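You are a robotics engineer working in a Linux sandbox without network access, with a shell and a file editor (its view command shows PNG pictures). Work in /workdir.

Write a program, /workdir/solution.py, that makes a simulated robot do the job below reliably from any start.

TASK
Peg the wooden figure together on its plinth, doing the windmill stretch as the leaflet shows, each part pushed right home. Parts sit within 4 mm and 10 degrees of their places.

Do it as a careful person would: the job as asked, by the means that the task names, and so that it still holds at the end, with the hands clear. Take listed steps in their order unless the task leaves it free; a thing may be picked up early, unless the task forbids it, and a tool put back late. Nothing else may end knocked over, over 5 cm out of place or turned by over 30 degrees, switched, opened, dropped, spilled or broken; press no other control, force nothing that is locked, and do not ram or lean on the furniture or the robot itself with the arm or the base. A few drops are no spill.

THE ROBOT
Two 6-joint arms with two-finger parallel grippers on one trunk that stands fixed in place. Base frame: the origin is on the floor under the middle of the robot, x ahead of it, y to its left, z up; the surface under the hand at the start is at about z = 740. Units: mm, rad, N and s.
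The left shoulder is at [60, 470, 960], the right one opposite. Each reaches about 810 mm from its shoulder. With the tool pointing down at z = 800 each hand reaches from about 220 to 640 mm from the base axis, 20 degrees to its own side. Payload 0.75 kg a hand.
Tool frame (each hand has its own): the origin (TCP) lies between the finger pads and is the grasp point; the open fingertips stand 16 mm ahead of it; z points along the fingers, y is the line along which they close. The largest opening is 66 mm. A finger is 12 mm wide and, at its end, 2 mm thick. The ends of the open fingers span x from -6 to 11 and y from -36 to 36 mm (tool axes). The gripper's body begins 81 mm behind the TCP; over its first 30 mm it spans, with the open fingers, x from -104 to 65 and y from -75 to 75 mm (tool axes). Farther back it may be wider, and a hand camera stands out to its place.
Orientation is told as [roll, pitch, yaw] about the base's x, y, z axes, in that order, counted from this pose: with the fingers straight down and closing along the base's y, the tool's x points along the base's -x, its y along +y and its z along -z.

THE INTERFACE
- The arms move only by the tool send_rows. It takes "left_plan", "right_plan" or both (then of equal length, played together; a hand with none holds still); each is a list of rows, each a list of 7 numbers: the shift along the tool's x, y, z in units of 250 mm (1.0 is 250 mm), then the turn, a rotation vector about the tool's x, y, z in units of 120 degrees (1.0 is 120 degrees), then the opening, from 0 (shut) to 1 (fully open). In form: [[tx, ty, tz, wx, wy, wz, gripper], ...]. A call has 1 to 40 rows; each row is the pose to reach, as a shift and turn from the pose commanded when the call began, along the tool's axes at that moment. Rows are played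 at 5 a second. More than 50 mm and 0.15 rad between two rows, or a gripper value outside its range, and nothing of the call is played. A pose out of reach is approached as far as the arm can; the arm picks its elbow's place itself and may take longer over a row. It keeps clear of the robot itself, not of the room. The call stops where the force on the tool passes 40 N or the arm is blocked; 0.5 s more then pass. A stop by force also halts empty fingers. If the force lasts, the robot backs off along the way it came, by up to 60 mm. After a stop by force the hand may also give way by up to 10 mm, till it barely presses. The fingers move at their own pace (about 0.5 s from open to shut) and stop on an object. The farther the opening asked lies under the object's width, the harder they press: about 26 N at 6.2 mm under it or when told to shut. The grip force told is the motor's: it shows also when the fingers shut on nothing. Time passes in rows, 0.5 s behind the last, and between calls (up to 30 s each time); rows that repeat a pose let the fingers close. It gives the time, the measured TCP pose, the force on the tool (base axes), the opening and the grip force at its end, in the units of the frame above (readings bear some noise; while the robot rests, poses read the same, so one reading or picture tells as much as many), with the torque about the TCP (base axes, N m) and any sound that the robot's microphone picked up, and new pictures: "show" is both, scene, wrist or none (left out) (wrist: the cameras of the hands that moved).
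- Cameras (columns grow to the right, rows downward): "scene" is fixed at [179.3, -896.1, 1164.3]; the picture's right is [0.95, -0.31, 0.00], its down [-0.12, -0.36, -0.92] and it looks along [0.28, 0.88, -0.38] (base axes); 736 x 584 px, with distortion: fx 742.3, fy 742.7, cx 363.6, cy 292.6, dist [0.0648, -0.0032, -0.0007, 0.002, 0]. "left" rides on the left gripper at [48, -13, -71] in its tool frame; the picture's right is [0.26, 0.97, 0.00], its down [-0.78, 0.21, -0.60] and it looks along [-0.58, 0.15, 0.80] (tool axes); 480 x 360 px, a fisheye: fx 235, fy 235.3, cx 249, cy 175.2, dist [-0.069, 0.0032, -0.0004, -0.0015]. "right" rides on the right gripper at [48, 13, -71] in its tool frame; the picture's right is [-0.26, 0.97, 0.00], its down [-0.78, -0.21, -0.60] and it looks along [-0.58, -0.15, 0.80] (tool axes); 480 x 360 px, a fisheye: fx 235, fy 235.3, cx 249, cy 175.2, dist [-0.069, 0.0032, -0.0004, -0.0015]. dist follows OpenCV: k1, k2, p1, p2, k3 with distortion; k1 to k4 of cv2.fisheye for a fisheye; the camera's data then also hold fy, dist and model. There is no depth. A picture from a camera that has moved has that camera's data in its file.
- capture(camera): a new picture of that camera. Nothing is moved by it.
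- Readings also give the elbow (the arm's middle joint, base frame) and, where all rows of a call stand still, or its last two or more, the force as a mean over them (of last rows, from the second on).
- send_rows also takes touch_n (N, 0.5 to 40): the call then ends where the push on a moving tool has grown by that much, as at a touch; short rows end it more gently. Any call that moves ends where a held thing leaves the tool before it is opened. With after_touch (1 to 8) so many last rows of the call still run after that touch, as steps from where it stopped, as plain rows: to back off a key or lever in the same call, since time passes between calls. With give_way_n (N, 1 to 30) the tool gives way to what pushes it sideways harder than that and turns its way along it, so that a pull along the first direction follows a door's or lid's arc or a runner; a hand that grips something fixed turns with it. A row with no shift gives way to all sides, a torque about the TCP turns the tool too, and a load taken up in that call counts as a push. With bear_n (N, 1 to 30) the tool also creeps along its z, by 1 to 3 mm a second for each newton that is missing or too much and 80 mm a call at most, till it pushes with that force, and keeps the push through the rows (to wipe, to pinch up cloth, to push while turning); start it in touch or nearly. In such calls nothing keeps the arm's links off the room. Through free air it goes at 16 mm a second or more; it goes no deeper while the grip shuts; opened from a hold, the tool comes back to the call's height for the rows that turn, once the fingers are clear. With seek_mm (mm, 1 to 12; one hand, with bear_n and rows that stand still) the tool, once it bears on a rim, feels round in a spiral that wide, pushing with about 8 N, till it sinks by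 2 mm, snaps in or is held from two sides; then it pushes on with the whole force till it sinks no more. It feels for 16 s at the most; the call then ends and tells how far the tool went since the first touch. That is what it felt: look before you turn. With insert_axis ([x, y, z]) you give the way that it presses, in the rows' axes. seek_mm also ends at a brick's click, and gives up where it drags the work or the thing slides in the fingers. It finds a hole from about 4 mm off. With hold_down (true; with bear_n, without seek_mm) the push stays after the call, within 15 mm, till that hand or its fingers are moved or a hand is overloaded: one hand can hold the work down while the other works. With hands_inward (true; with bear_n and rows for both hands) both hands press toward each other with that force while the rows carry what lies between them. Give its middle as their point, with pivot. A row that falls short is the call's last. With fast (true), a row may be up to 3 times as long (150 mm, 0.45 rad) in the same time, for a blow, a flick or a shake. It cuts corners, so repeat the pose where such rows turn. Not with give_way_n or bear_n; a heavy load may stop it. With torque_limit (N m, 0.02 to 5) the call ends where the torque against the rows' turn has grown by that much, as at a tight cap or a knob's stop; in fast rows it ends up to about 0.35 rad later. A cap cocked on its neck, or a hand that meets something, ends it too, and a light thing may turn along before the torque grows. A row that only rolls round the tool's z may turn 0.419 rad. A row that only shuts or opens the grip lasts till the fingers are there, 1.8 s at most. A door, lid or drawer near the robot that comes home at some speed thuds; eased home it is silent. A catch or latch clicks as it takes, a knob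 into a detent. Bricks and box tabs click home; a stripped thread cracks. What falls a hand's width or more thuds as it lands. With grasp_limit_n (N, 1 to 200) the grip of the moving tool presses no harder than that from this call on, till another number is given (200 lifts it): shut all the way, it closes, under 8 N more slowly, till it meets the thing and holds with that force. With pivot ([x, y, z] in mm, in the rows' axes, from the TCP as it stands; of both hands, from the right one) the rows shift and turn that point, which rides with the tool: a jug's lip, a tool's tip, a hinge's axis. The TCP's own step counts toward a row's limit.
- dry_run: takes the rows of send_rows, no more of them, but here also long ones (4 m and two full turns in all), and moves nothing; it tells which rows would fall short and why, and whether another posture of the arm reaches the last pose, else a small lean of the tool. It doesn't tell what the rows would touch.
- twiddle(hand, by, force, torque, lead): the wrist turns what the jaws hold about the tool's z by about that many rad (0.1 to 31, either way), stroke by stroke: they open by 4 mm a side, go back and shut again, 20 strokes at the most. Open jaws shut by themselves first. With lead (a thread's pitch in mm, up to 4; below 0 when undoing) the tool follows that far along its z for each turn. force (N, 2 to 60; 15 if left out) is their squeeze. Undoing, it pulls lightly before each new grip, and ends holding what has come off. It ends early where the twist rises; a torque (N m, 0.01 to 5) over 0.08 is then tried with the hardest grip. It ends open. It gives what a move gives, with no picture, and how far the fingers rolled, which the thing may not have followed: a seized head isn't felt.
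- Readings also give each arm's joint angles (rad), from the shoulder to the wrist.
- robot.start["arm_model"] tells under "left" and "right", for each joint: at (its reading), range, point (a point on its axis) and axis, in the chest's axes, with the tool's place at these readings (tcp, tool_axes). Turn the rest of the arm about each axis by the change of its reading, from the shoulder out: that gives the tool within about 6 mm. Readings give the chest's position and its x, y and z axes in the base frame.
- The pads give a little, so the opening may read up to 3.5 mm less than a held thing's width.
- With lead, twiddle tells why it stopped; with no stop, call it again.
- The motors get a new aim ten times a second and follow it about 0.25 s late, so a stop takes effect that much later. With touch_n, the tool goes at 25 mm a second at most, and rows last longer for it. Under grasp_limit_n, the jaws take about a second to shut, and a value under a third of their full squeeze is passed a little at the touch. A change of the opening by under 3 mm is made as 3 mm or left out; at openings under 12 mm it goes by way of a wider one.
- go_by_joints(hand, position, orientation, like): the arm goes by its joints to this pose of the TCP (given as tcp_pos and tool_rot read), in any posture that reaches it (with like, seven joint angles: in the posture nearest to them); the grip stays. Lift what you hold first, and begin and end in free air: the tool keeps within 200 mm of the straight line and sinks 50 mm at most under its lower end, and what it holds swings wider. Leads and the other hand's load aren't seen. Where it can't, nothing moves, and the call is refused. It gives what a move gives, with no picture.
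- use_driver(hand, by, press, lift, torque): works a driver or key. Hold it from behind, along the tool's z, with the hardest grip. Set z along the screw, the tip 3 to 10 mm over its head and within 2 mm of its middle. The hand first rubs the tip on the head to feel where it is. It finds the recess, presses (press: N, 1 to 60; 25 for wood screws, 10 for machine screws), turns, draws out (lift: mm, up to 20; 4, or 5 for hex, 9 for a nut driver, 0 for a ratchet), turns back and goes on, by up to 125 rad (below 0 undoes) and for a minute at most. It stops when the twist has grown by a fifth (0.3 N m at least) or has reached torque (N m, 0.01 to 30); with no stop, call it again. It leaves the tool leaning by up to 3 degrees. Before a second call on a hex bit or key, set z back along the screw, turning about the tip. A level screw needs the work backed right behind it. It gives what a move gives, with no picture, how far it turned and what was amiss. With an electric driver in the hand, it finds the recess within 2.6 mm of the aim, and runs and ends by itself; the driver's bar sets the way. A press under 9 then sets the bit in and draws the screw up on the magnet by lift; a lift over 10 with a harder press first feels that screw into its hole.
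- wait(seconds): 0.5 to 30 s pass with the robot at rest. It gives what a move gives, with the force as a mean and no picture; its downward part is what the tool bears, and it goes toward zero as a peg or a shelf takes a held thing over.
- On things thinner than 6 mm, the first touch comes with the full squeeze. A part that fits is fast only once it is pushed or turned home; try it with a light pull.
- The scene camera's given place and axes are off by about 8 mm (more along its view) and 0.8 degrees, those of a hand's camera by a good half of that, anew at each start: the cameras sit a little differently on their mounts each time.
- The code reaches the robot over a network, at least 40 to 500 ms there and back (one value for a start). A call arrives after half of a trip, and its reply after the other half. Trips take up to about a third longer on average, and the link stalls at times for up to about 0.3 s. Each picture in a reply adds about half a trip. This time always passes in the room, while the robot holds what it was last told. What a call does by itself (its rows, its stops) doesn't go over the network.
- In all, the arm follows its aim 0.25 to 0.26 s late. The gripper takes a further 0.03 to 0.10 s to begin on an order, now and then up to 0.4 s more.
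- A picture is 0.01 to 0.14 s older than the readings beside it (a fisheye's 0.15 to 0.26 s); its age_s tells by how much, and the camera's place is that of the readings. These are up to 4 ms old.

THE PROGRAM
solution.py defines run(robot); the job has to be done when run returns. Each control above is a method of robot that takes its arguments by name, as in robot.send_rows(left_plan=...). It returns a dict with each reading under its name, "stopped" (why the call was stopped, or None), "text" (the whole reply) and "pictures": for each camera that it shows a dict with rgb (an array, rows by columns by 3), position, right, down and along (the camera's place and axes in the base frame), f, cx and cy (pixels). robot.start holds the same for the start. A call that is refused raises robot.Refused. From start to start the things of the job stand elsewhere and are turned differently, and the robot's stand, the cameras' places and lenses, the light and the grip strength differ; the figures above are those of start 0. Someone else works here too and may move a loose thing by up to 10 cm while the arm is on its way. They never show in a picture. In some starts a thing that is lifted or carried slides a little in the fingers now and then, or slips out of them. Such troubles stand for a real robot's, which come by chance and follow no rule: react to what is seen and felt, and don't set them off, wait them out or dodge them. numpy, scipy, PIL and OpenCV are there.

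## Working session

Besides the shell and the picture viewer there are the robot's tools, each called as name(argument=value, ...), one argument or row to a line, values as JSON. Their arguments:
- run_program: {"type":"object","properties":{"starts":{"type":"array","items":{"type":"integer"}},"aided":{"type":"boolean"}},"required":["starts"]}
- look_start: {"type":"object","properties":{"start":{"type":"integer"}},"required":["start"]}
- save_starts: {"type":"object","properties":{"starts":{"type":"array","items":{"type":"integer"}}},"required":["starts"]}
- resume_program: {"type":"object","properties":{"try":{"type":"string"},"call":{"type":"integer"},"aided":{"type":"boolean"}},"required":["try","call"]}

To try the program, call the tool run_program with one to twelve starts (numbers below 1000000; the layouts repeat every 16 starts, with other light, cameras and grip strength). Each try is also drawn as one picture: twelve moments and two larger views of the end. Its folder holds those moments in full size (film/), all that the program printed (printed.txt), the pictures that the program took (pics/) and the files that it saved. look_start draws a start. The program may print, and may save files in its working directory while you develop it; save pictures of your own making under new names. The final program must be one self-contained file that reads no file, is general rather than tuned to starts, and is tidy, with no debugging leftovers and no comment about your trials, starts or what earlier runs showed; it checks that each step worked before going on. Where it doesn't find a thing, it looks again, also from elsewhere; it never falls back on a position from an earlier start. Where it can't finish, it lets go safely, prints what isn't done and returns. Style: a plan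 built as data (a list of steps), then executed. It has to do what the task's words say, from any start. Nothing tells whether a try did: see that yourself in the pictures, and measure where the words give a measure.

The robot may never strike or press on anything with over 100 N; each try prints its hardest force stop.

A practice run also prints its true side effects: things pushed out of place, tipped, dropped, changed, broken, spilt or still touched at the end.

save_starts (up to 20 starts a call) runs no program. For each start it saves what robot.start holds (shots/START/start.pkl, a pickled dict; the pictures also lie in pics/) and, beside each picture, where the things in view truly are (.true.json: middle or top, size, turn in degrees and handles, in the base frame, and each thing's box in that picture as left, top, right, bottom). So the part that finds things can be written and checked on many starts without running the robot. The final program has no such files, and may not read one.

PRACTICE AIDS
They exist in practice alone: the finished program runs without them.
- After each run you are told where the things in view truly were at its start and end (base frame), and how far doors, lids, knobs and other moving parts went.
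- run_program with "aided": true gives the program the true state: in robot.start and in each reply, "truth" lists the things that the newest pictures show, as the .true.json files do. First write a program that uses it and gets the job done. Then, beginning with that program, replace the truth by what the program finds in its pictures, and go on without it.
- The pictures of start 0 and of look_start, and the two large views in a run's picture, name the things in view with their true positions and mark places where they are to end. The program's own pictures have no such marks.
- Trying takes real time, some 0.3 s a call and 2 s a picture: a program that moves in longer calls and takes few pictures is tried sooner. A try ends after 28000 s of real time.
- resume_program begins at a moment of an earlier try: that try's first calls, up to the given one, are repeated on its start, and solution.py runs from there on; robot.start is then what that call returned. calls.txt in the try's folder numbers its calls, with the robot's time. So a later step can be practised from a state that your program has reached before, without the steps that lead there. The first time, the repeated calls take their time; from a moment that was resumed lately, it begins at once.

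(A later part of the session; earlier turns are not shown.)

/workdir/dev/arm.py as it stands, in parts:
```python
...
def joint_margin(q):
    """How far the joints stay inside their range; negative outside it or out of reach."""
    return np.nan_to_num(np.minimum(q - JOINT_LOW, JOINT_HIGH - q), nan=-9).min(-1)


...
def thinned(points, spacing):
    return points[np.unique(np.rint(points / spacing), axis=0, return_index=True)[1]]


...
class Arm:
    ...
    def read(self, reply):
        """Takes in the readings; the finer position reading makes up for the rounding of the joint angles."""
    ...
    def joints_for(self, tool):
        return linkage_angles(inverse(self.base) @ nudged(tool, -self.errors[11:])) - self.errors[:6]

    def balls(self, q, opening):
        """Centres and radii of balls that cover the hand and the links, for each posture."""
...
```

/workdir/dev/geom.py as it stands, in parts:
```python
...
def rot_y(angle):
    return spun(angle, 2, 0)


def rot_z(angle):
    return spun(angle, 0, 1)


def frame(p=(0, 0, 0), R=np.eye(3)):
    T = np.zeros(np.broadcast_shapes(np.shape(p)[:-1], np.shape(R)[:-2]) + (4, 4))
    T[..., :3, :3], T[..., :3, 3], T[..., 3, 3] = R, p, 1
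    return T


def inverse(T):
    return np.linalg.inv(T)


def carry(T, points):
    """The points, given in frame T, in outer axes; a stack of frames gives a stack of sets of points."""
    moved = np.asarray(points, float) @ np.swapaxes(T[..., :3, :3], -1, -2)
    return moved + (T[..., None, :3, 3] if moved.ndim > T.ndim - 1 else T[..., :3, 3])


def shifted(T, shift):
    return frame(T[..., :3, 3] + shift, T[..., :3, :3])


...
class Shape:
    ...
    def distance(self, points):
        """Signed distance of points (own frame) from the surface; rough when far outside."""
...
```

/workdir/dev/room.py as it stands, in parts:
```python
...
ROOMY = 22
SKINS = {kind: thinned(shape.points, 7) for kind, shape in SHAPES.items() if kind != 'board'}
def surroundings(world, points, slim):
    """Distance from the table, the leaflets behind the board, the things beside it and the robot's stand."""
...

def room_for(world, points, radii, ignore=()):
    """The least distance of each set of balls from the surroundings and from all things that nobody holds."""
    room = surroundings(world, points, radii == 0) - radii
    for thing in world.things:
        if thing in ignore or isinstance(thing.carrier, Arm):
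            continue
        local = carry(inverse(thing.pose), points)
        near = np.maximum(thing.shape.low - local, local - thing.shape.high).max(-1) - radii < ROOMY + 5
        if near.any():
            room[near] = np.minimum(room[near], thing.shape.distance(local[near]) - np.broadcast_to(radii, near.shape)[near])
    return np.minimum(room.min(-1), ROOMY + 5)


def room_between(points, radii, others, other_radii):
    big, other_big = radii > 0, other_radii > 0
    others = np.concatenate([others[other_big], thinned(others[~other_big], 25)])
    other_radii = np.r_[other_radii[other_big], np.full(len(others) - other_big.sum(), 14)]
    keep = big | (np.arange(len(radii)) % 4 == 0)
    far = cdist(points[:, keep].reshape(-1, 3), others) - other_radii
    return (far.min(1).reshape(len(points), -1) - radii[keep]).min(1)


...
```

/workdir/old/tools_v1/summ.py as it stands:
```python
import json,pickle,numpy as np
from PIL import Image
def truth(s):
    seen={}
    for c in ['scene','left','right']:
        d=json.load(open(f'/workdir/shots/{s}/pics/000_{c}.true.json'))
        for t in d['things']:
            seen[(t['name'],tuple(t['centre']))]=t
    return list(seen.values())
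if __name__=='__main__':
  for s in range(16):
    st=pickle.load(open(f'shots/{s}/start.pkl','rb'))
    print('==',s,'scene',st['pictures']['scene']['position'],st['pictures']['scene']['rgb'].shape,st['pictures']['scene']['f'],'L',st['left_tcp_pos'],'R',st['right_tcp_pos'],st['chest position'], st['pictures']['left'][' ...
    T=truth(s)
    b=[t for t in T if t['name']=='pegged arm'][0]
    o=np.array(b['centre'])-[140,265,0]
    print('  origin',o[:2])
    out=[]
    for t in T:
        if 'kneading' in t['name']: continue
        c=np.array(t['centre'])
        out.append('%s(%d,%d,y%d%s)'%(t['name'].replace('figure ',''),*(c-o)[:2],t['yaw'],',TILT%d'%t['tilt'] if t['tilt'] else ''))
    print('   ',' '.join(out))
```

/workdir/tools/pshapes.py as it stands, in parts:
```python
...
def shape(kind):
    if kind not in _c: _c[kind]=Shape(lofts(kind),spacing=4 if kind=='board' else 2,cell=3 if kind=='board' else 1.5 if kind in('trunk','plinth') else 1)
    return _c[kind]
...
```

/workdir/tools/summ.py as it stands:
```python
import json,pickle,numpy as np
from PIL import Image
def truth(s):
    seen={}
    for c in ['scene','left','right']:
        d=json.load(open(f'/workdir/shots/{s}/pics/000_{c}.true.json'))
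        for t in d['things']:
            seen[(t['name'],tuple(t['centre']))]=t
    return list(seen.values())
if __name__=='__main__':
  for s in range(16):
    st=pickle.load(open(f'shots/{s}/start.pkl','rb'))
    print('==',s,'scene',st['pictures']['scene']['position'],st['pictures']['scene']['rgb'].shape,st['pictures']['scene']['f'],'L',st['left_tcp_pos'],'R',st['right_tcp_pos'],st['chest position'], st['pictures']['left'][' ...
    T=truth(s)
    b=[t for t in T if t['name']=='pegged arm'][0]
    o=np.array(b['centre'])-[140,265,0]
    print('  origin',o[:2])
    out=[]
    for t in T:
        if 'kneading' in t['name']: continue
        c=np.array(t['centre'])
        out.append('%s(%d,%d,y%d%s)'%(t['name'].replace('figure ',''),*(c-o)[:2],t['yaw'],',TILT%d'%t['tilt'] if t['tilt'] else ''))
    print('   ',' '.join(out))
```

View /workdir/start0/pics/000_scene.png

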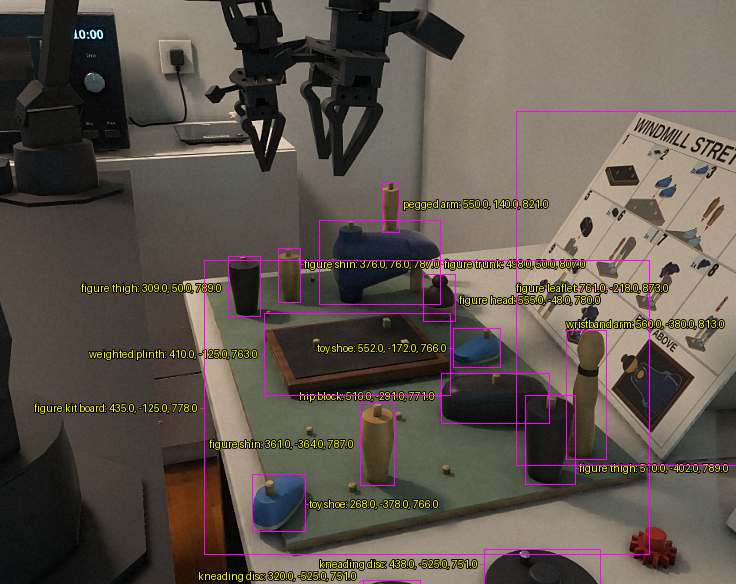

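```bash
cd /workdir && python3 tools/summ.py; ls shots/0 shots/0/pics; cat shots/7/pics/*scene*.true.json | head -c 3000; cat tools/ortho.py tools/mont.py
```

```text
== 0 scene [ 179.3 -896.1 1164.3] (584, 736, 3) 742.3 L [345.3, 77.2, 963.7] R [376.6, -181.0, 1010.4] [-0.1, 0.0, 960.0] 235.0 249.0 175.2
  origin [ 410. -125.]
    toy shoe(142,-47,y-78) toy shoe(-142,-253,y139) shin(-34,201,y-172) shin(-49,-239,y-10) thigh(-101,175,y-121) thigh(100,-277,y-13) hip block(106,-166,y163) pegged arm(140,265,y-90) trunk(88,175,y-90) wristband arm(150,-255,y-90) head(145,77,y58) weighted plinth(0,0,y-90) kit board(25,0,y-90) leaflet(351,-93,y-99)
== 1 scene [ 197.3  576.2 1149.8] (584, 736, 3) 720.2 L [332.7, 121.0, 1051.4] R [298.7, -191.0, 1095.0] [0.0, 0.1, 959.9] 235.0 249.0 175.2
  origin [ 510. -125.]
    toy shoe(-70,176,y-77) toy shoe(-137,-312,y177,TILT13) shin(-52,249,y134) shin(78,-253,y146) thigh(-141,134,y-180) thigh(182,-10,y75) hip block(107,-166,y-36) pegged arm(140,265,y-90) trunk(88,175,y-90) wristband arm(150,-255,y-90) head(-130,-157,y-76) weighted plinth(0,0,y-90) kit board(25,0,y-90)
== 2 scene [ 345.  -912.4 1203.2] (584, 736, 3) 694.6 L [333.4, 119.5, 1025.5] R [402.1, -272.7, 1034.4] [0.1, 0.1, 960.0] 235.0 249.0 175.2
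  origin [ 410. -175.]
    toy shoe(-49,171,y36) toy shoe(-134,-68,y-169) shin(93,285,y5) shin(-73,-136,y165) thigh(-18,293,y145) thigh(14,-290,y-139) hip block(139,-164,y-111) pegged arm(140,265,y-90) trunk(88,175,y-90) wristband arm(150,-255,y-90) head(139,9,y129) weighted plinth(0,0,y-90) kit board(25,0,y-90) leaflet(357,63,y-78)
== 3 scene [ 381.   686.8 1071.9] (584, 736, 3) 533.0 L [260.7, 127.0, 1074.2] R [314.9, -730.2, 1039.9] [0.1, 0.0, 960.2] 235.0 249.0 175.2
  origin [ 510. -125.]
    toy shoe(-82,181,y-14) toy shoe(-159,-13,y-1,TILT23) shin(-119,273,y-72) shin(94,-179,y-64) thigh(-29,265,y-171) thigh(176,-148,y35) hip block(158,-28,y90) pegged arm(140,265,y-90) trunk(88,175,y-90) wristband arm(150,-255,y-90) head(-52,-156,y-66) massage knob(-119,-615,y90) massage knob(-119,-555,y90) massage knob(-119,-675,y90) massage knob(-119,-495,y90) machine housing(1,-585,y-90)
== 4 scene [ 107.2 -872.7 1194.5] (584, 736, 3) 650.2 L [353.6, 684.6, 1028.1] R [378.7, -177.5, 997.9] [0.0, 0.1, 960.0] 235.0 249.0 175.2
  origin [ 460. -125.]
    toy shoe(-140,26,y147) toy shoe(65,-207,y-137) shin(-48,176,y-161) shin(-55,-190,y-155) thigh(76,271,y-96) thigh(90,-292,y-88) hip block(163,-47,y-87) pegged arm(140,265,y-90) trunk(88,175,y-90) wristband arm(150,-255,y-90) head(80,-126,y169) weighted plinth(0,0,y-90) kit board(25,0,y-90)
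== 5 scene [ 177.9  806.4 1247.1] (584, 736, 3) 644.3 L [355.9, 220.7, 1060.1] R [342.1, -90.2, 1029.3] [0.1, -0.1, 960.1] 235.0 249.0 175.2
  origin [460.  25.]
    toy shoe(-53,214,y-93) toy shoe(192,-312,y-88,TILT26) shin(-134,-18,y120) shin(-99,-313,y3) thigh(-58,142,y-27) thigh(47,-235,y115) hip block(131,-149,y85) pegged arm(140,265,y-90) trunk(88,175,y-90) wristband arm(150,-255,y-90) head(-140,47,y15) weighted plinth(0,0,y-90) kit board(25,0,y-90)
== 6 scene [  47.7 -770.  1117.3] (584, 736, 3) 702.8 L [356.1, 219.6, 1037.8] R [320.0, -151.5, 1016.8] [0.0, -0.1, 960.1] 235.0 249.0 175.2
  origin [510. -75.]
    toy shoe(-141,316,y167,TILT14) toy shoe(-68,-191,y167) shin(-51,217,y25) shin(-138,6,y-132) thigh(73,296,y97) thigh(-142,-221,y124) hip block(169,-135,y-94) pegged arm(140,265,y-90) trunk(88,175,y-90) wristband arm(150,-255,y-90) head(-140,-140,y-137) weighted plinth(0,0,y-90) kit board(25,0,y-90)
== 7 scene [ -374.4 -1159.9  1470.1] (584, 736, 3) 770.5 L [319.6, 151.1, 1022.9] R [325.8, -718.0, 1035.6] [-0.2, -0.0, 960.1] 235.0 249.0 175.2
  origin [460. -75.]
    toy shoe(-82,289,y37) toy shoe(100,-257,y-174) shin(-81,218,y56) shin(-52,-131,y-30) thigh(-103,155,y-5) thigh(242,-274,y-104,TILT53) hip block(153,-52,y-99) pegged arm(140,265,y-90) trunk(88,175,y-90) wristband arm(150,-255,y-90) head(-105,-269,y30) massage knob(-119,-675,y90) massage knob(-119,-615,y90) massage knob(-119,-555,y90) machine housing(1,-585,y-90) massage knob(-119,-495,y90)
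== 8 scene [ 226.8  938.2 1345.7] (584, 736, 3) 770.5 L [352.1, 36.6, 1000.2] R [251.4, -773.4, 1001.1] [0.2, -0.1, 960.1] 235.0 249.0 175.2
  origin [ 460. -175.]
    toy shoe(-17,-160,y42) toy shoe(-132,-239,y110) shin(-107,283,y-46) shin(-99,-168,y-69) thigh(2,288,y-156) thigh(-35,-237,y147) hip block(155,-147,y-84) pegged arm(140,265,y-90) trunk(88,175,y-90) wristband arm(150,-255,y-90) head(64,-123,y-74) massage knob(-119,-615,y90) massage knob(-119,-555,y90) massage knob(-119,-675,y90) massage knob(-119,-495,y90) machine housing(1,-585,y-90)
== 9 scene [  73.   639.1 1197.6] (584, 736, 3) 597.9 L [280.0, 74.0, 1068.7] R [296.6, -743.8, 976.9] [0.0, -0.0, 960.1] 235.0 249.0 175.2
  origin [460. -75.]
    toy shoe(-137,-31,y-172) toy shoe(63,-131,y146) shin(-131,190,y-3) shin(134,80,y-5) thigh(26,292,y13) thigh(167,-30,y55) hip block(140,-145,y-90) pegged arm(140,265,y-90) trunk(-22,144,y86,TILT29) wristband arm(150,-255,y-90) head(101,-282,y86) massage knob(-119,-675,y90) massage knob(-119,-615,y90) massage knob(-119,-555,y90) massage knob(-119,-495,y90) machine housing(1,-585,y-90)
== 10 scene [ 263.7 1050.5 1324.8] (584, 736, 3) 770.5 L [361.4, 210.7, 1041.3] R [329.8, -128.6, 1006.2] [0.1, 0.0, 960.0] 235.0 249.0 175.2
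  origin [460. -75.]
    toy shoe(-135,126,y73) toy shoe(-58,-219,y5) shin(-34,271,y-46) shin(74,-298,y-87) thigh(65,277,y-98) thigh(-122,-248,y38) hip block(123,-153,y175) pegged arm(140,265,y-90) trunk(88,175,y-90) wristband arm(150,-255,y-90) head(-44,141,y-52) weighted plinth(0,0,y-90) kit board(25,0,y-90)
== 11 scene [ 248.4 -879.1 1246.7] (584, 736, 3) 580.9 L [382.9, 632.4, 953.2] R [422.6, -288.7, 1019.2] [0.1, 0.0, 959.9] 235.0 249.0 175.2
  origin [ 410. -175.]
    toy shoe(-20,273,y174) toy shoe(76,-249,y-61) shin(-131,-72,y-169) shin(-9,-110,y-38) thigh(239,264,y-86,TILT84) thigh(-143,-143,y-88) hip block(140,-145,y-90) pegged arm(140,265,y-90) trunk(88,175,y-90) wristband arm(150,-255,y-90) head(-53,-168,y95) weighted plinth(0,0,y-90) kit board(25,0,y-90) leaflet(332,-50,y-92) idler gear(135,-385,y-90)
== 12 scene [-109.6 -997.  1092.8] (584, 736, 3) 770.5 L [332.5, 121.5, 1017.0] R [327.5, -718.6, 1070.8] [0.0, -0.2, 960.1] 235.0 249.0 175.2
  origin [460. -75.]
    toy shoe(131,10,y-169) toy shoe(85,-281,y174) shin(73,298,y-160) shin(-22,-134,y13) thigh(186,208,y77) thigh(-140,-76,y-16) hip block(140,-145,y-90) pegged arm(140,265,y-90) trunk(28,142,y86,TILT29) wristband arm(150,-255,y-90) head(-141,10,y-14) massage knob(-119,-675,y90) massage knob(-119,-615,y90) massage knob(-119,-555,y90) weighted plinth(0,0,y-90) machine housing(1,-585,y-90)
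== 13 scene [  -63.2 -1161.6  1335. ] (584, 736, 3) 770.5 L [347.4, 70.5, 1016.2] R [354.7, -277.3, 1094.4] [0.1, -0.1, 960.1] 235.0 249.0 175.2
  origin [ 410. -175.]
    toy shoe(164,62,y18) toy shoe(5,-301,y18) shin(207,283,y37) shin(2,-226,y-138) thigh(-60,316,y78) thigh(72,-280,y-160) hip block(171,-159,y75) pegged arm(140,265,y-90) trunk(88,175,y-90) wristband arm(150,-255,y-90) head(-142,-192,y67) weighted plinth(0,0,y-90) kit board(25,0,y-90)
== 14 scene [ 219.2  696.9 1144.6] (584, 736, 3) 725.4 L [319.4, 152.9, 1056.1] R [331.0, -125.5, 993.6] [0.3, 0.2, 960.0] 235.0 249.0 175.2
  origin [ 410. -125.]
    toy shoe(186,16,y155) toy shoe(-133,-277,y13) shin(-43,290,y112) shin(52,-188,y-81) thigh(68,275,y-25) thigh(-36,-367,y-7,TILT84) hip block(135,-130,y-2) pegged arm(140,265,y-90) trunk(29,159,y84,TILT29) wristband arm(150,-255,y-90) head(-98,128,y-52) weighted plinth(0,0,y-90) kit board(25,0,y-90)
== 15 scene [ 170.7 -925.8 1162.5] (584, 736, 3) 737.9 L [334.0, 118.6, 1040.3] R [374.8, -184.0, 1016.4] [0.1, -0.0, 960.0] 235.0 249.0 175.2
  origin [ 460. -125.]
    toy shoe(-100,219,y5) toy shoe(-37,-292,y-2) shin(-25,157,y-92) shin(-129,-43,y-113) thigh(191,262,y-89) thigh(-55,-115,y-163) hip block(76,-149,y87) pegged arm(140,265,y-90) trunk(88,175,y-90) wristband arm(150,-255,y-90) head(163,-2,y-10) weighted plinth(0,0,y-90) kit board(25,0,y-90)
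shots/0:
pics
start.pkl

shots/0/pics:
000_left.json
000_left.png
000_left.true.json
000_right.json
000_right.png
000_right.true.json
000_scene.json
000_scene.png
000_scene.true.json
{"time_s": 0.0, "things": [{"name": "toy shoe", "centre": [378.0, 214.0, 766.0], "size": [30.0, 62.0, 35.0], "yaw": 37.0, "tilt": 0, "foot_top_z": [749.0, 784.0], "box": [231, 289, 256, 308]}, {"name": "toy shoe", "centre": [560.0, -332.0, 766.0], "size": [30.0, 62.0, 35.0], "yaw": -174.0, "tilt": 0, "foot_top_z": [749.0, 784.0], "box": [469, 363, 500, 386]}, {"name": "figure shin", "centre": [379.0, 143.0, 787.0], "size": [31.0, 31.0, 77.0], "yaw": 56.0, "tilt": 0, "foot_top_z": [749.0, 826.0], "box": [255, 282, 268, 317]}, {"name": "figure shin", "centre": [408.0, -206.0, 787.0], "size": [31.0, 31.0, 77.0], "yaw": -30.0, "tilt": 0, "foot_top_z": [749.0, 826.0], "box": [368, 339, 385, 379]}, {"name": "figure thigh", "centre": [357.0, 80.0, 789.0], "size": [41.0, 41.0, 81.0], "yaw": -5.0, "tilt": 0, "foot_top_z": [749.0, 830.0], "box": [258, 293, 279, 332]}, {"name": "figure thigh", "centre": [702.0, -349.0, 776.0], "size": [41.0, 41.0, 81.0], "yaw": -104.0, "tilt": 53, "foot_top_z": [730.0, 822.0], "box": [525, 327, 562, 368]}, {"name": "hip block", "centre": [613.0, -127.0, 771.0], "size": [112.0, 48.0, 45.0], "yaw": -99.0, "tilt": 0, "foot_top_z": [749.0, 794.0], "box": [409, 306, 450, 342]}, {"name": "pegged arm", "centre": [600.0, 190.0, 821.0], "size": [27.0, 27.0, 145.0], "yaw": -90.0, "tilt": 0, "foot_top_z": [749.0, 894.0], "box": [327, 224, 338, 261]}, {"name": "figure trunk", "centre": [548.0, 100.0, 807.0], "size": [84.0, 169.0, 117.0], "yaw": -90.0, "tilt": 0, "foot_top_z": [749.0, 866.0], "box": [306, 255, 376, 309]}, {"name": "wristband arm", "centre": [610.0, -330.0, 813.0],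 "size": [26.0, 26.0, 128.0], "yaw": -90.0, "tilt": 0, "foot_top_z": [749.0, 877.0], "box": [495, 307, 513, 373]}, {"name": "figure head", "centre": [355.0, -344.0, 780.0], "size": [43.0, 43.0, 62.0], "yaw": 30.0, "tilt": 0, "foot_top_z": [749.0, 811.0], "box": [391, 386, 417, 423]}, {"name": "massage knob", "centre": [341.0, -750.0, 753.0], "size": [29.0, 29.0, 27.0], "yaw": 90.0, "tilt": 0, "foot_top_z": [740.0, 767.0], "box": [595, 553, 619, 578]}, {"name": "massage knob", "centre": [341.0, -690.0, 753.0], "size": [29.0, 29.0, 27.0], "yaw": 90.0, "tilt": 0, "foot_top_z": [740.0, 767.0], "box": [556, 527, 579, 551]}, {"name": "massage knob", "centre": [341.0, -630.0, 753.0], "size": [29.0, 29.0, 27.0], "yaw": 90.0, "tilt": 0, "foot_top_z": [740.0, 767.0], "box": [521, 503, 543, 526]}, {"name": "machine housing", "centre": [461.0, -660.0, 765.0], "size": [220.0, 150.0, 50.0], "yaw": -90.0, "tilt": 0, "foot_top_z": [740.0, 790.0], "box": [513, 419, 707, 560]}, {"name": "massage knob", "centre": [341.0, -570.0, 753.0], "size": [29.0, 29.0, 27.0], "yaw": 90.0, "tilt": 0, "foot_top_z": [740.0, 767.0], "box": [489, 480, 510, 503]}]}import sys; sys.path.insert(0,'/workdir/dev'); sys.path.insert(0,'/workdir/tools')
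from cam import *
import pickle
from summ import truth
def plane(v,o,ex,ey,xr,yr,s):
    X,Y=np.meshgrid(np.arange(xr[0],xr[1],1/s),np.arange(yr[1],yr[0],-1/s))
    uv=v.project(np.array(o)+X[...,None]*np.array(ex)+Y[...,None]*np.array(ey)).astype(np.float32)
    return cv2.remap(v.rgb,uv[...,0],uv[...,1],cv2.INTER_CUBIC)
def origin(s):
    b=[t for t in truth(s%16) if t['name']=='pegged arm'][0]
    return np.array(b['centre'])-[140,265,821]
def save(f,im): cv2.imwrite(f,im[...,::-1])
def load(run):
    return pickle.load(open(f'/workdir/runs/{run}/log.pkl','rb'))
def grid(ims,cols,labels=None):
    h=max(i.shape[0] for i in ims); w=max(i.shape[1] for i in ims); rows=(len(ims)+cols-1)//cols
    M=np.zeros((rows*h,cols*w,3),np.uint8)
    for k,i in enumerate(ims):
        y,x=(k//cols)*h,(k%cols)*w
        M[y:y+i.shape[0],x:x+i.shape[1]]=i
        if labels: cv2.putText(M,str(labels[k]),(x+3,y+14),0,0.5,(255,255,0),1)
    return M
import sys,glob
from PIL import Image, ImageDraw
def mont(files,out,cols=3,scale=1.0,rot=False):
    ims=[Image.open(f).convert('RGB') for f in files]
    if rot: ims=[i.rotate(180) for i in ims]
    w=int(max(i.width for i in ims)*scale);h=int(max(i.height for i in ims)*scale)
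    rows=(len(ims)+cols-1)//cols
    M=Image.new('RGB',(w*cols,h*rows))
    for k,(i,f) in enumerate(zip(ims,files)):
        j=i.resize((int(i.width*scale),int(i.height*scale)),Image.LANCZOS)
        ImageDraw.Draw(j).text((3,3),f.split('/')[-1],fill=(255,255,0))
        M.paste(j,((k%cols)*w,(k//cols)*h))
    M.save(out)
if __name__=='__main__':
    out,cols,scale,rot=sys.argv[1:5]
    mont(sys.argv[5:],out,int(cols),float(scale),rot=='1')
```

```bash
cd /workdir && cat > dev/holds.py <<'EOF'
from room import *

# ---------------------------------------------------------------- ways to hold the parts

UP = np.array([0, 0, 1.0])
DOWN = np.diag([-1.0, 1, -1])
PAD = np.array([2, 0, 5])
BACK, RISE = 50, 32


class Hold:
    """Where the tool stands in a part's frame, how wide the part is there, and how ill it suits pegging."""

    def __init__(self, at, width, tilt, cost, heading=0, flip=False):
        R = rot_z(np.radians(heading)) @ rot_y(-np.radians(tilt)) @ DOWN @ rot_z(np.pi * flip)
        self.tool, self.width, self.cost = frame(at - R @ PAD, R), width, cost
        self.opening = min(FULL_OPENING, width + 18)
        self.tilt, self.flip, self.at = tilt, flip, at


def holds_at(at, width, tilts, best, extra=0, heading=0):
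    return [Hold(at, width, tilt, extra + abs(tilt - best) / 12 + 5 * flip, heading, flip)
            for tilt in tilts for flip in (False, True)]


HOLDS = {
    'shoe': holds_at((-2, 0, 14.5), 29, range(-45, 46, 15), 35),
    'shin': holds_at((0, 0, 46), 31, range(0, 121, 15), 45),
    'thigh': holds_at((0, 0, 48), 40, range(0, 121, 15), 45),
    'hip block': holds_at((0, 0, 19), 46, range(0, 51, 10), 30, heading=90),
    'pegged arm': holds_at((0, 0, 66), 22, range(45, 106, 15), 60) + holds_at((0, 0, 114), 26, range(15, 76, 15), 60, 3),
    'trunk': holds_at((36, 0, 68), 57, range(-60, 61, 15), 20),
    'wristband arm': holds_at((0, 0, 62), 22, range(45, 106, 15), 60),
    'head': holds_at((0, 0, 26), 42, range(0, 106, 15), 30),
}
SPINS = {kind: frame(R=rot_z(np.arange(count) * 2 * np.pi / count))
         for kind in HOLDS for count in [24 if kind in ROUND else 2 if kind == 'hip block' else 1]}
# How a part may be set down on the board to take it anew; the two arms are too slim to stand for certain.
RESTS = {kind: np.eye(4) for kind in ('shoe', 'shin', 'thigh', 'hip block', 'head')}
RESTS['trunk'] = frame([0, 0, 7.5], rot_y(np.radians(28.6)))


def reach_costs(arm, tools, way):
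    """The postures for coming, holding and lifting at each of these tool frames, and how awkward they are."""
    shifts = [np.zeros(3), -tools[..., :3, 2] * BACK, way * RISE]
    q = arm.joints_for(np.stack([shifted(tools, shift) for shift in shifts], -3))
    margin = joint_margin(q).min(-1)
    costs = 20 * np.maximum(0, 0.3 - margin) + 0.5 * np.abs(q[..., 0, 3]) + 0.2 * np.abs(q[..., 0, 5])
    return q, np.where((margin > 0) & (np.ptp(q, axis=-2).max(-1) < 0.8), costs, np.inf)


def stance(world, arm, part, tools, opening, way):
    """The cost and the index of the best of these tool frames for taking or leaving the part."""
    q, costs = reach_costs(arm, tools, way)
    best = np.inf, None
    for i in np.argsort(costs):
        if costs[i] >= best[0]:
            break
        points, radii = arm.balls(np.concatenate([q[i], (q[i, :1] + q[i, 1:]) / 2]), opening)
        palm, fingers = radii > 0, points[:, radii == 0]
        room = room_for(world, points[:, palm], radii[palm], [part]).min() - 3
        if room > 2 and room_for(world, fingers, np.zeros(1), [part]).min() > 1.2:
            room = min(room, room_for(world, fingers + 7 * UP, np.zeros(1), [part]).min() + 3)
            best = min(best, (costs[i] + 10 * (max(0, 15 - room) / 12) ** 2, i), key=lambda found: found[0])
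    return best


def free_rests(world, part):
    """Poses in which the part can stand on the board, and how hemmed in it is there."""
    if part.kind not in RESTS:
        return np.zeros((0, 4, 4)), np.zeros(0)
    rest = RESTS[part.kind]
    rest = shifted(rest, -carry(rest, part.shape.centre) * (1, 1, 0))
    turns = np.radians([0] if part.kind in ROUND else np.arange(0, 360 / len(SPINS[part.kind]), 20))
    spots = np.stack(np.meshgrid(np.arange(-120, 180, 24), np.arange(-276, 277, 24), 0), -1).reshape(-1, 1, 3)
    places = (frame(spots, rot_z(turns)) @ rest).reshape(-1, 4, 4)
    skin = thinned(SKINS[part.kind], 14)
    points = carry(places, skin)
    low = points[:, carry(rest, skin)[:, 2] < 16, :2]
    inside = (BOARD_HALF - np.abs(low - BOARD_MIDDLE)).min((1, 2)) > 6
    keep = inside & (cdist(low.reshape(-1, 2), STUBS).reshape(len(low), -1).min(1) > 13)
    poses = world.board.pose @ places[keep]
    room = room_from_things(world, carry(poses, skin), np.zeros(1), [part, world.board])
    return poses[room > 10], (ROOMY + 5 - room[room > 10]) / 5


class Leg:
    """One carry: this arm takes the part by this hold and leaves it at the rest, or on its seat if that is None."""

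    def __init__(self, arm, hold, spin, rest):
        self.arm, self.hold, self.spin, self.rest = arm, hold, spin, rest


def plan_carry(world, part, seat, shunned=()):
    """The cost and the first leg of the best way to bring the part to its seat, in up to three legs."""
    grips = [(arm, hold) for arm in world.arms.values() for hold in HOLDS[part.kind]]
    rests, hemmed = free_rests(world, part)
    poses = np.concatenate([[part.pose, seat], rests])
    ways = np.array([UP, seat[:3, 2]] + [UP] * len(rests))
    spins = SPINS[part.kind]
    costs = np.array([reach_costs(arm, poses[:, None] @ spins @ hold.tool, ways[:, None])[1].min(1) for arm, hold in grips])
    extras = np.zeros_like(costs)
    extras[:, 0] = [15 * list(shunned).count(grip) for grip in grips]
    extras[:, 1] = [hold.cost for _, hold in grips]
    extras[:, 2:] = 5 + hemmed / 2
    chosen = {}
    for _ in range(3000):
        steps = costs + extras
        taken, history, best = steps[:, 0], [], (np.inf, [])
        for _ in range(3 if len(rests) else 1):
            grip = int(np.argmin(taken + steps[:, 1]))
            total, path = taken[grip] + steps[grip, 1], [(grip, 1)]
            for left_by, taken_at in reversed(history):
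                rest = taken_at[grip]
                path += [(grip, rest + 2), (left_by[rest], rest + 2)]
                grip = left_by[rest]
            best = min(best, (total, path + [(grip, 0)]))
            if len(rests):
                left = taken[:, None] + steps[:, 2:]
                again = left.min(0) + steps[:, 2:]
                history.append((left.argmin(0), again.argmin(1)))
                taken = again.min(1)
        total, path = best
        unchecked = [edge for edge in path[:1] + path[::-1] if edge not in chosen]
        if np.isinf(total):
            break
        if not unchecked:
            grip, goal = path[-2]
            return total, Leg(*grips[grip], spins[chosen[grip, 0]], None if goal == 1 else poses[goal])
        grip, at = unchecked[0]
        arm, hold = grips[grip]
        costs[grip, at], chosen[grip, at] = stance(world, arm, part, poses[at] @ spins @ hold.tool, hold.opening, ways[at])
    return np.inf, None
EOF
python3 - <<'EOF'
import re
p='/workdir/dev/room.py'; s=open(p).read()
old=s[s.index('def room_for('):s.index('def room_between(')]
new='''def room_from_things(world, points, radii, ignore=()):
    """The least distance of each set of balls from all things that nobody holds."""
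    room = np.full(points.shape[:-1], ROOMY + 5.0)
    for thing in world.things:
        if thing in ignore or isinstance(thing.carrier, Arm):
            continue
        local = carry(inverse(thing.pose), points)
        near = np.maximum(thing.shape.low - local, local - thing.shape.high).max(-1) - radii < ROOMY + 5
        if near.any():
            room[near] = np.minimum(room[near], thing.shape.distance(local[near]) - np.broadcast_to(radii, near.shape)[near])
    return room.min(-1)


def room_for(world, points, radii, ignore=()):
    return np.minimum((surroundings(world, points, radii == 0) - radii).min(-1), room_from_things(world, points, radii, ignore))


'''
open(p,'w').write(s.replace(old,new))
EOF
cat > /tmp/c.py <<'EOF'
import sys; sys.path[:0]=['/workdir/dev','/workdir/tools']
from holds import *
np.set_printoptions(precision=1,suppress=True)
P=SHAPES['trunk'].points
for a in (27,28,28.6,29,30):
    p=P@rot_y(np.radians(a)).T
    print(a,p[P[:,0]<30,2].min(),p[P[:,0]>60,2].min())
for k,hs in HOLDS.items():
    out=[]
    for h in hs:
        if not h.flip or True:
            d=(SHAPES[k].distance(carry(h.tool,PALM[:,:3]))-PALM[:,3]).min()
            if d<8: out.append((h.at[2],h.tilt,h.flip,round(d)))
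    print(k,out)
EOF
python3 /tmp/c.py
```

```text
27 -7.003049957873615 -2.8865859022715714
28 -7.241853760985653 -5.306930431643239
28.6 -7.384081820013011 -6.758408375700683
29 -7.478451625288681 -7.725658418596035
30 -7.7127714807812575 -10.142033095154368
shoe []
shin []
thigh []
hip block []
pegged arm []
trunk [(68, -60, False, 6), (68, -60, True, -7), (68, -45, True, 5), (68, 60, False, 6)]
wristband arm []
head []
```

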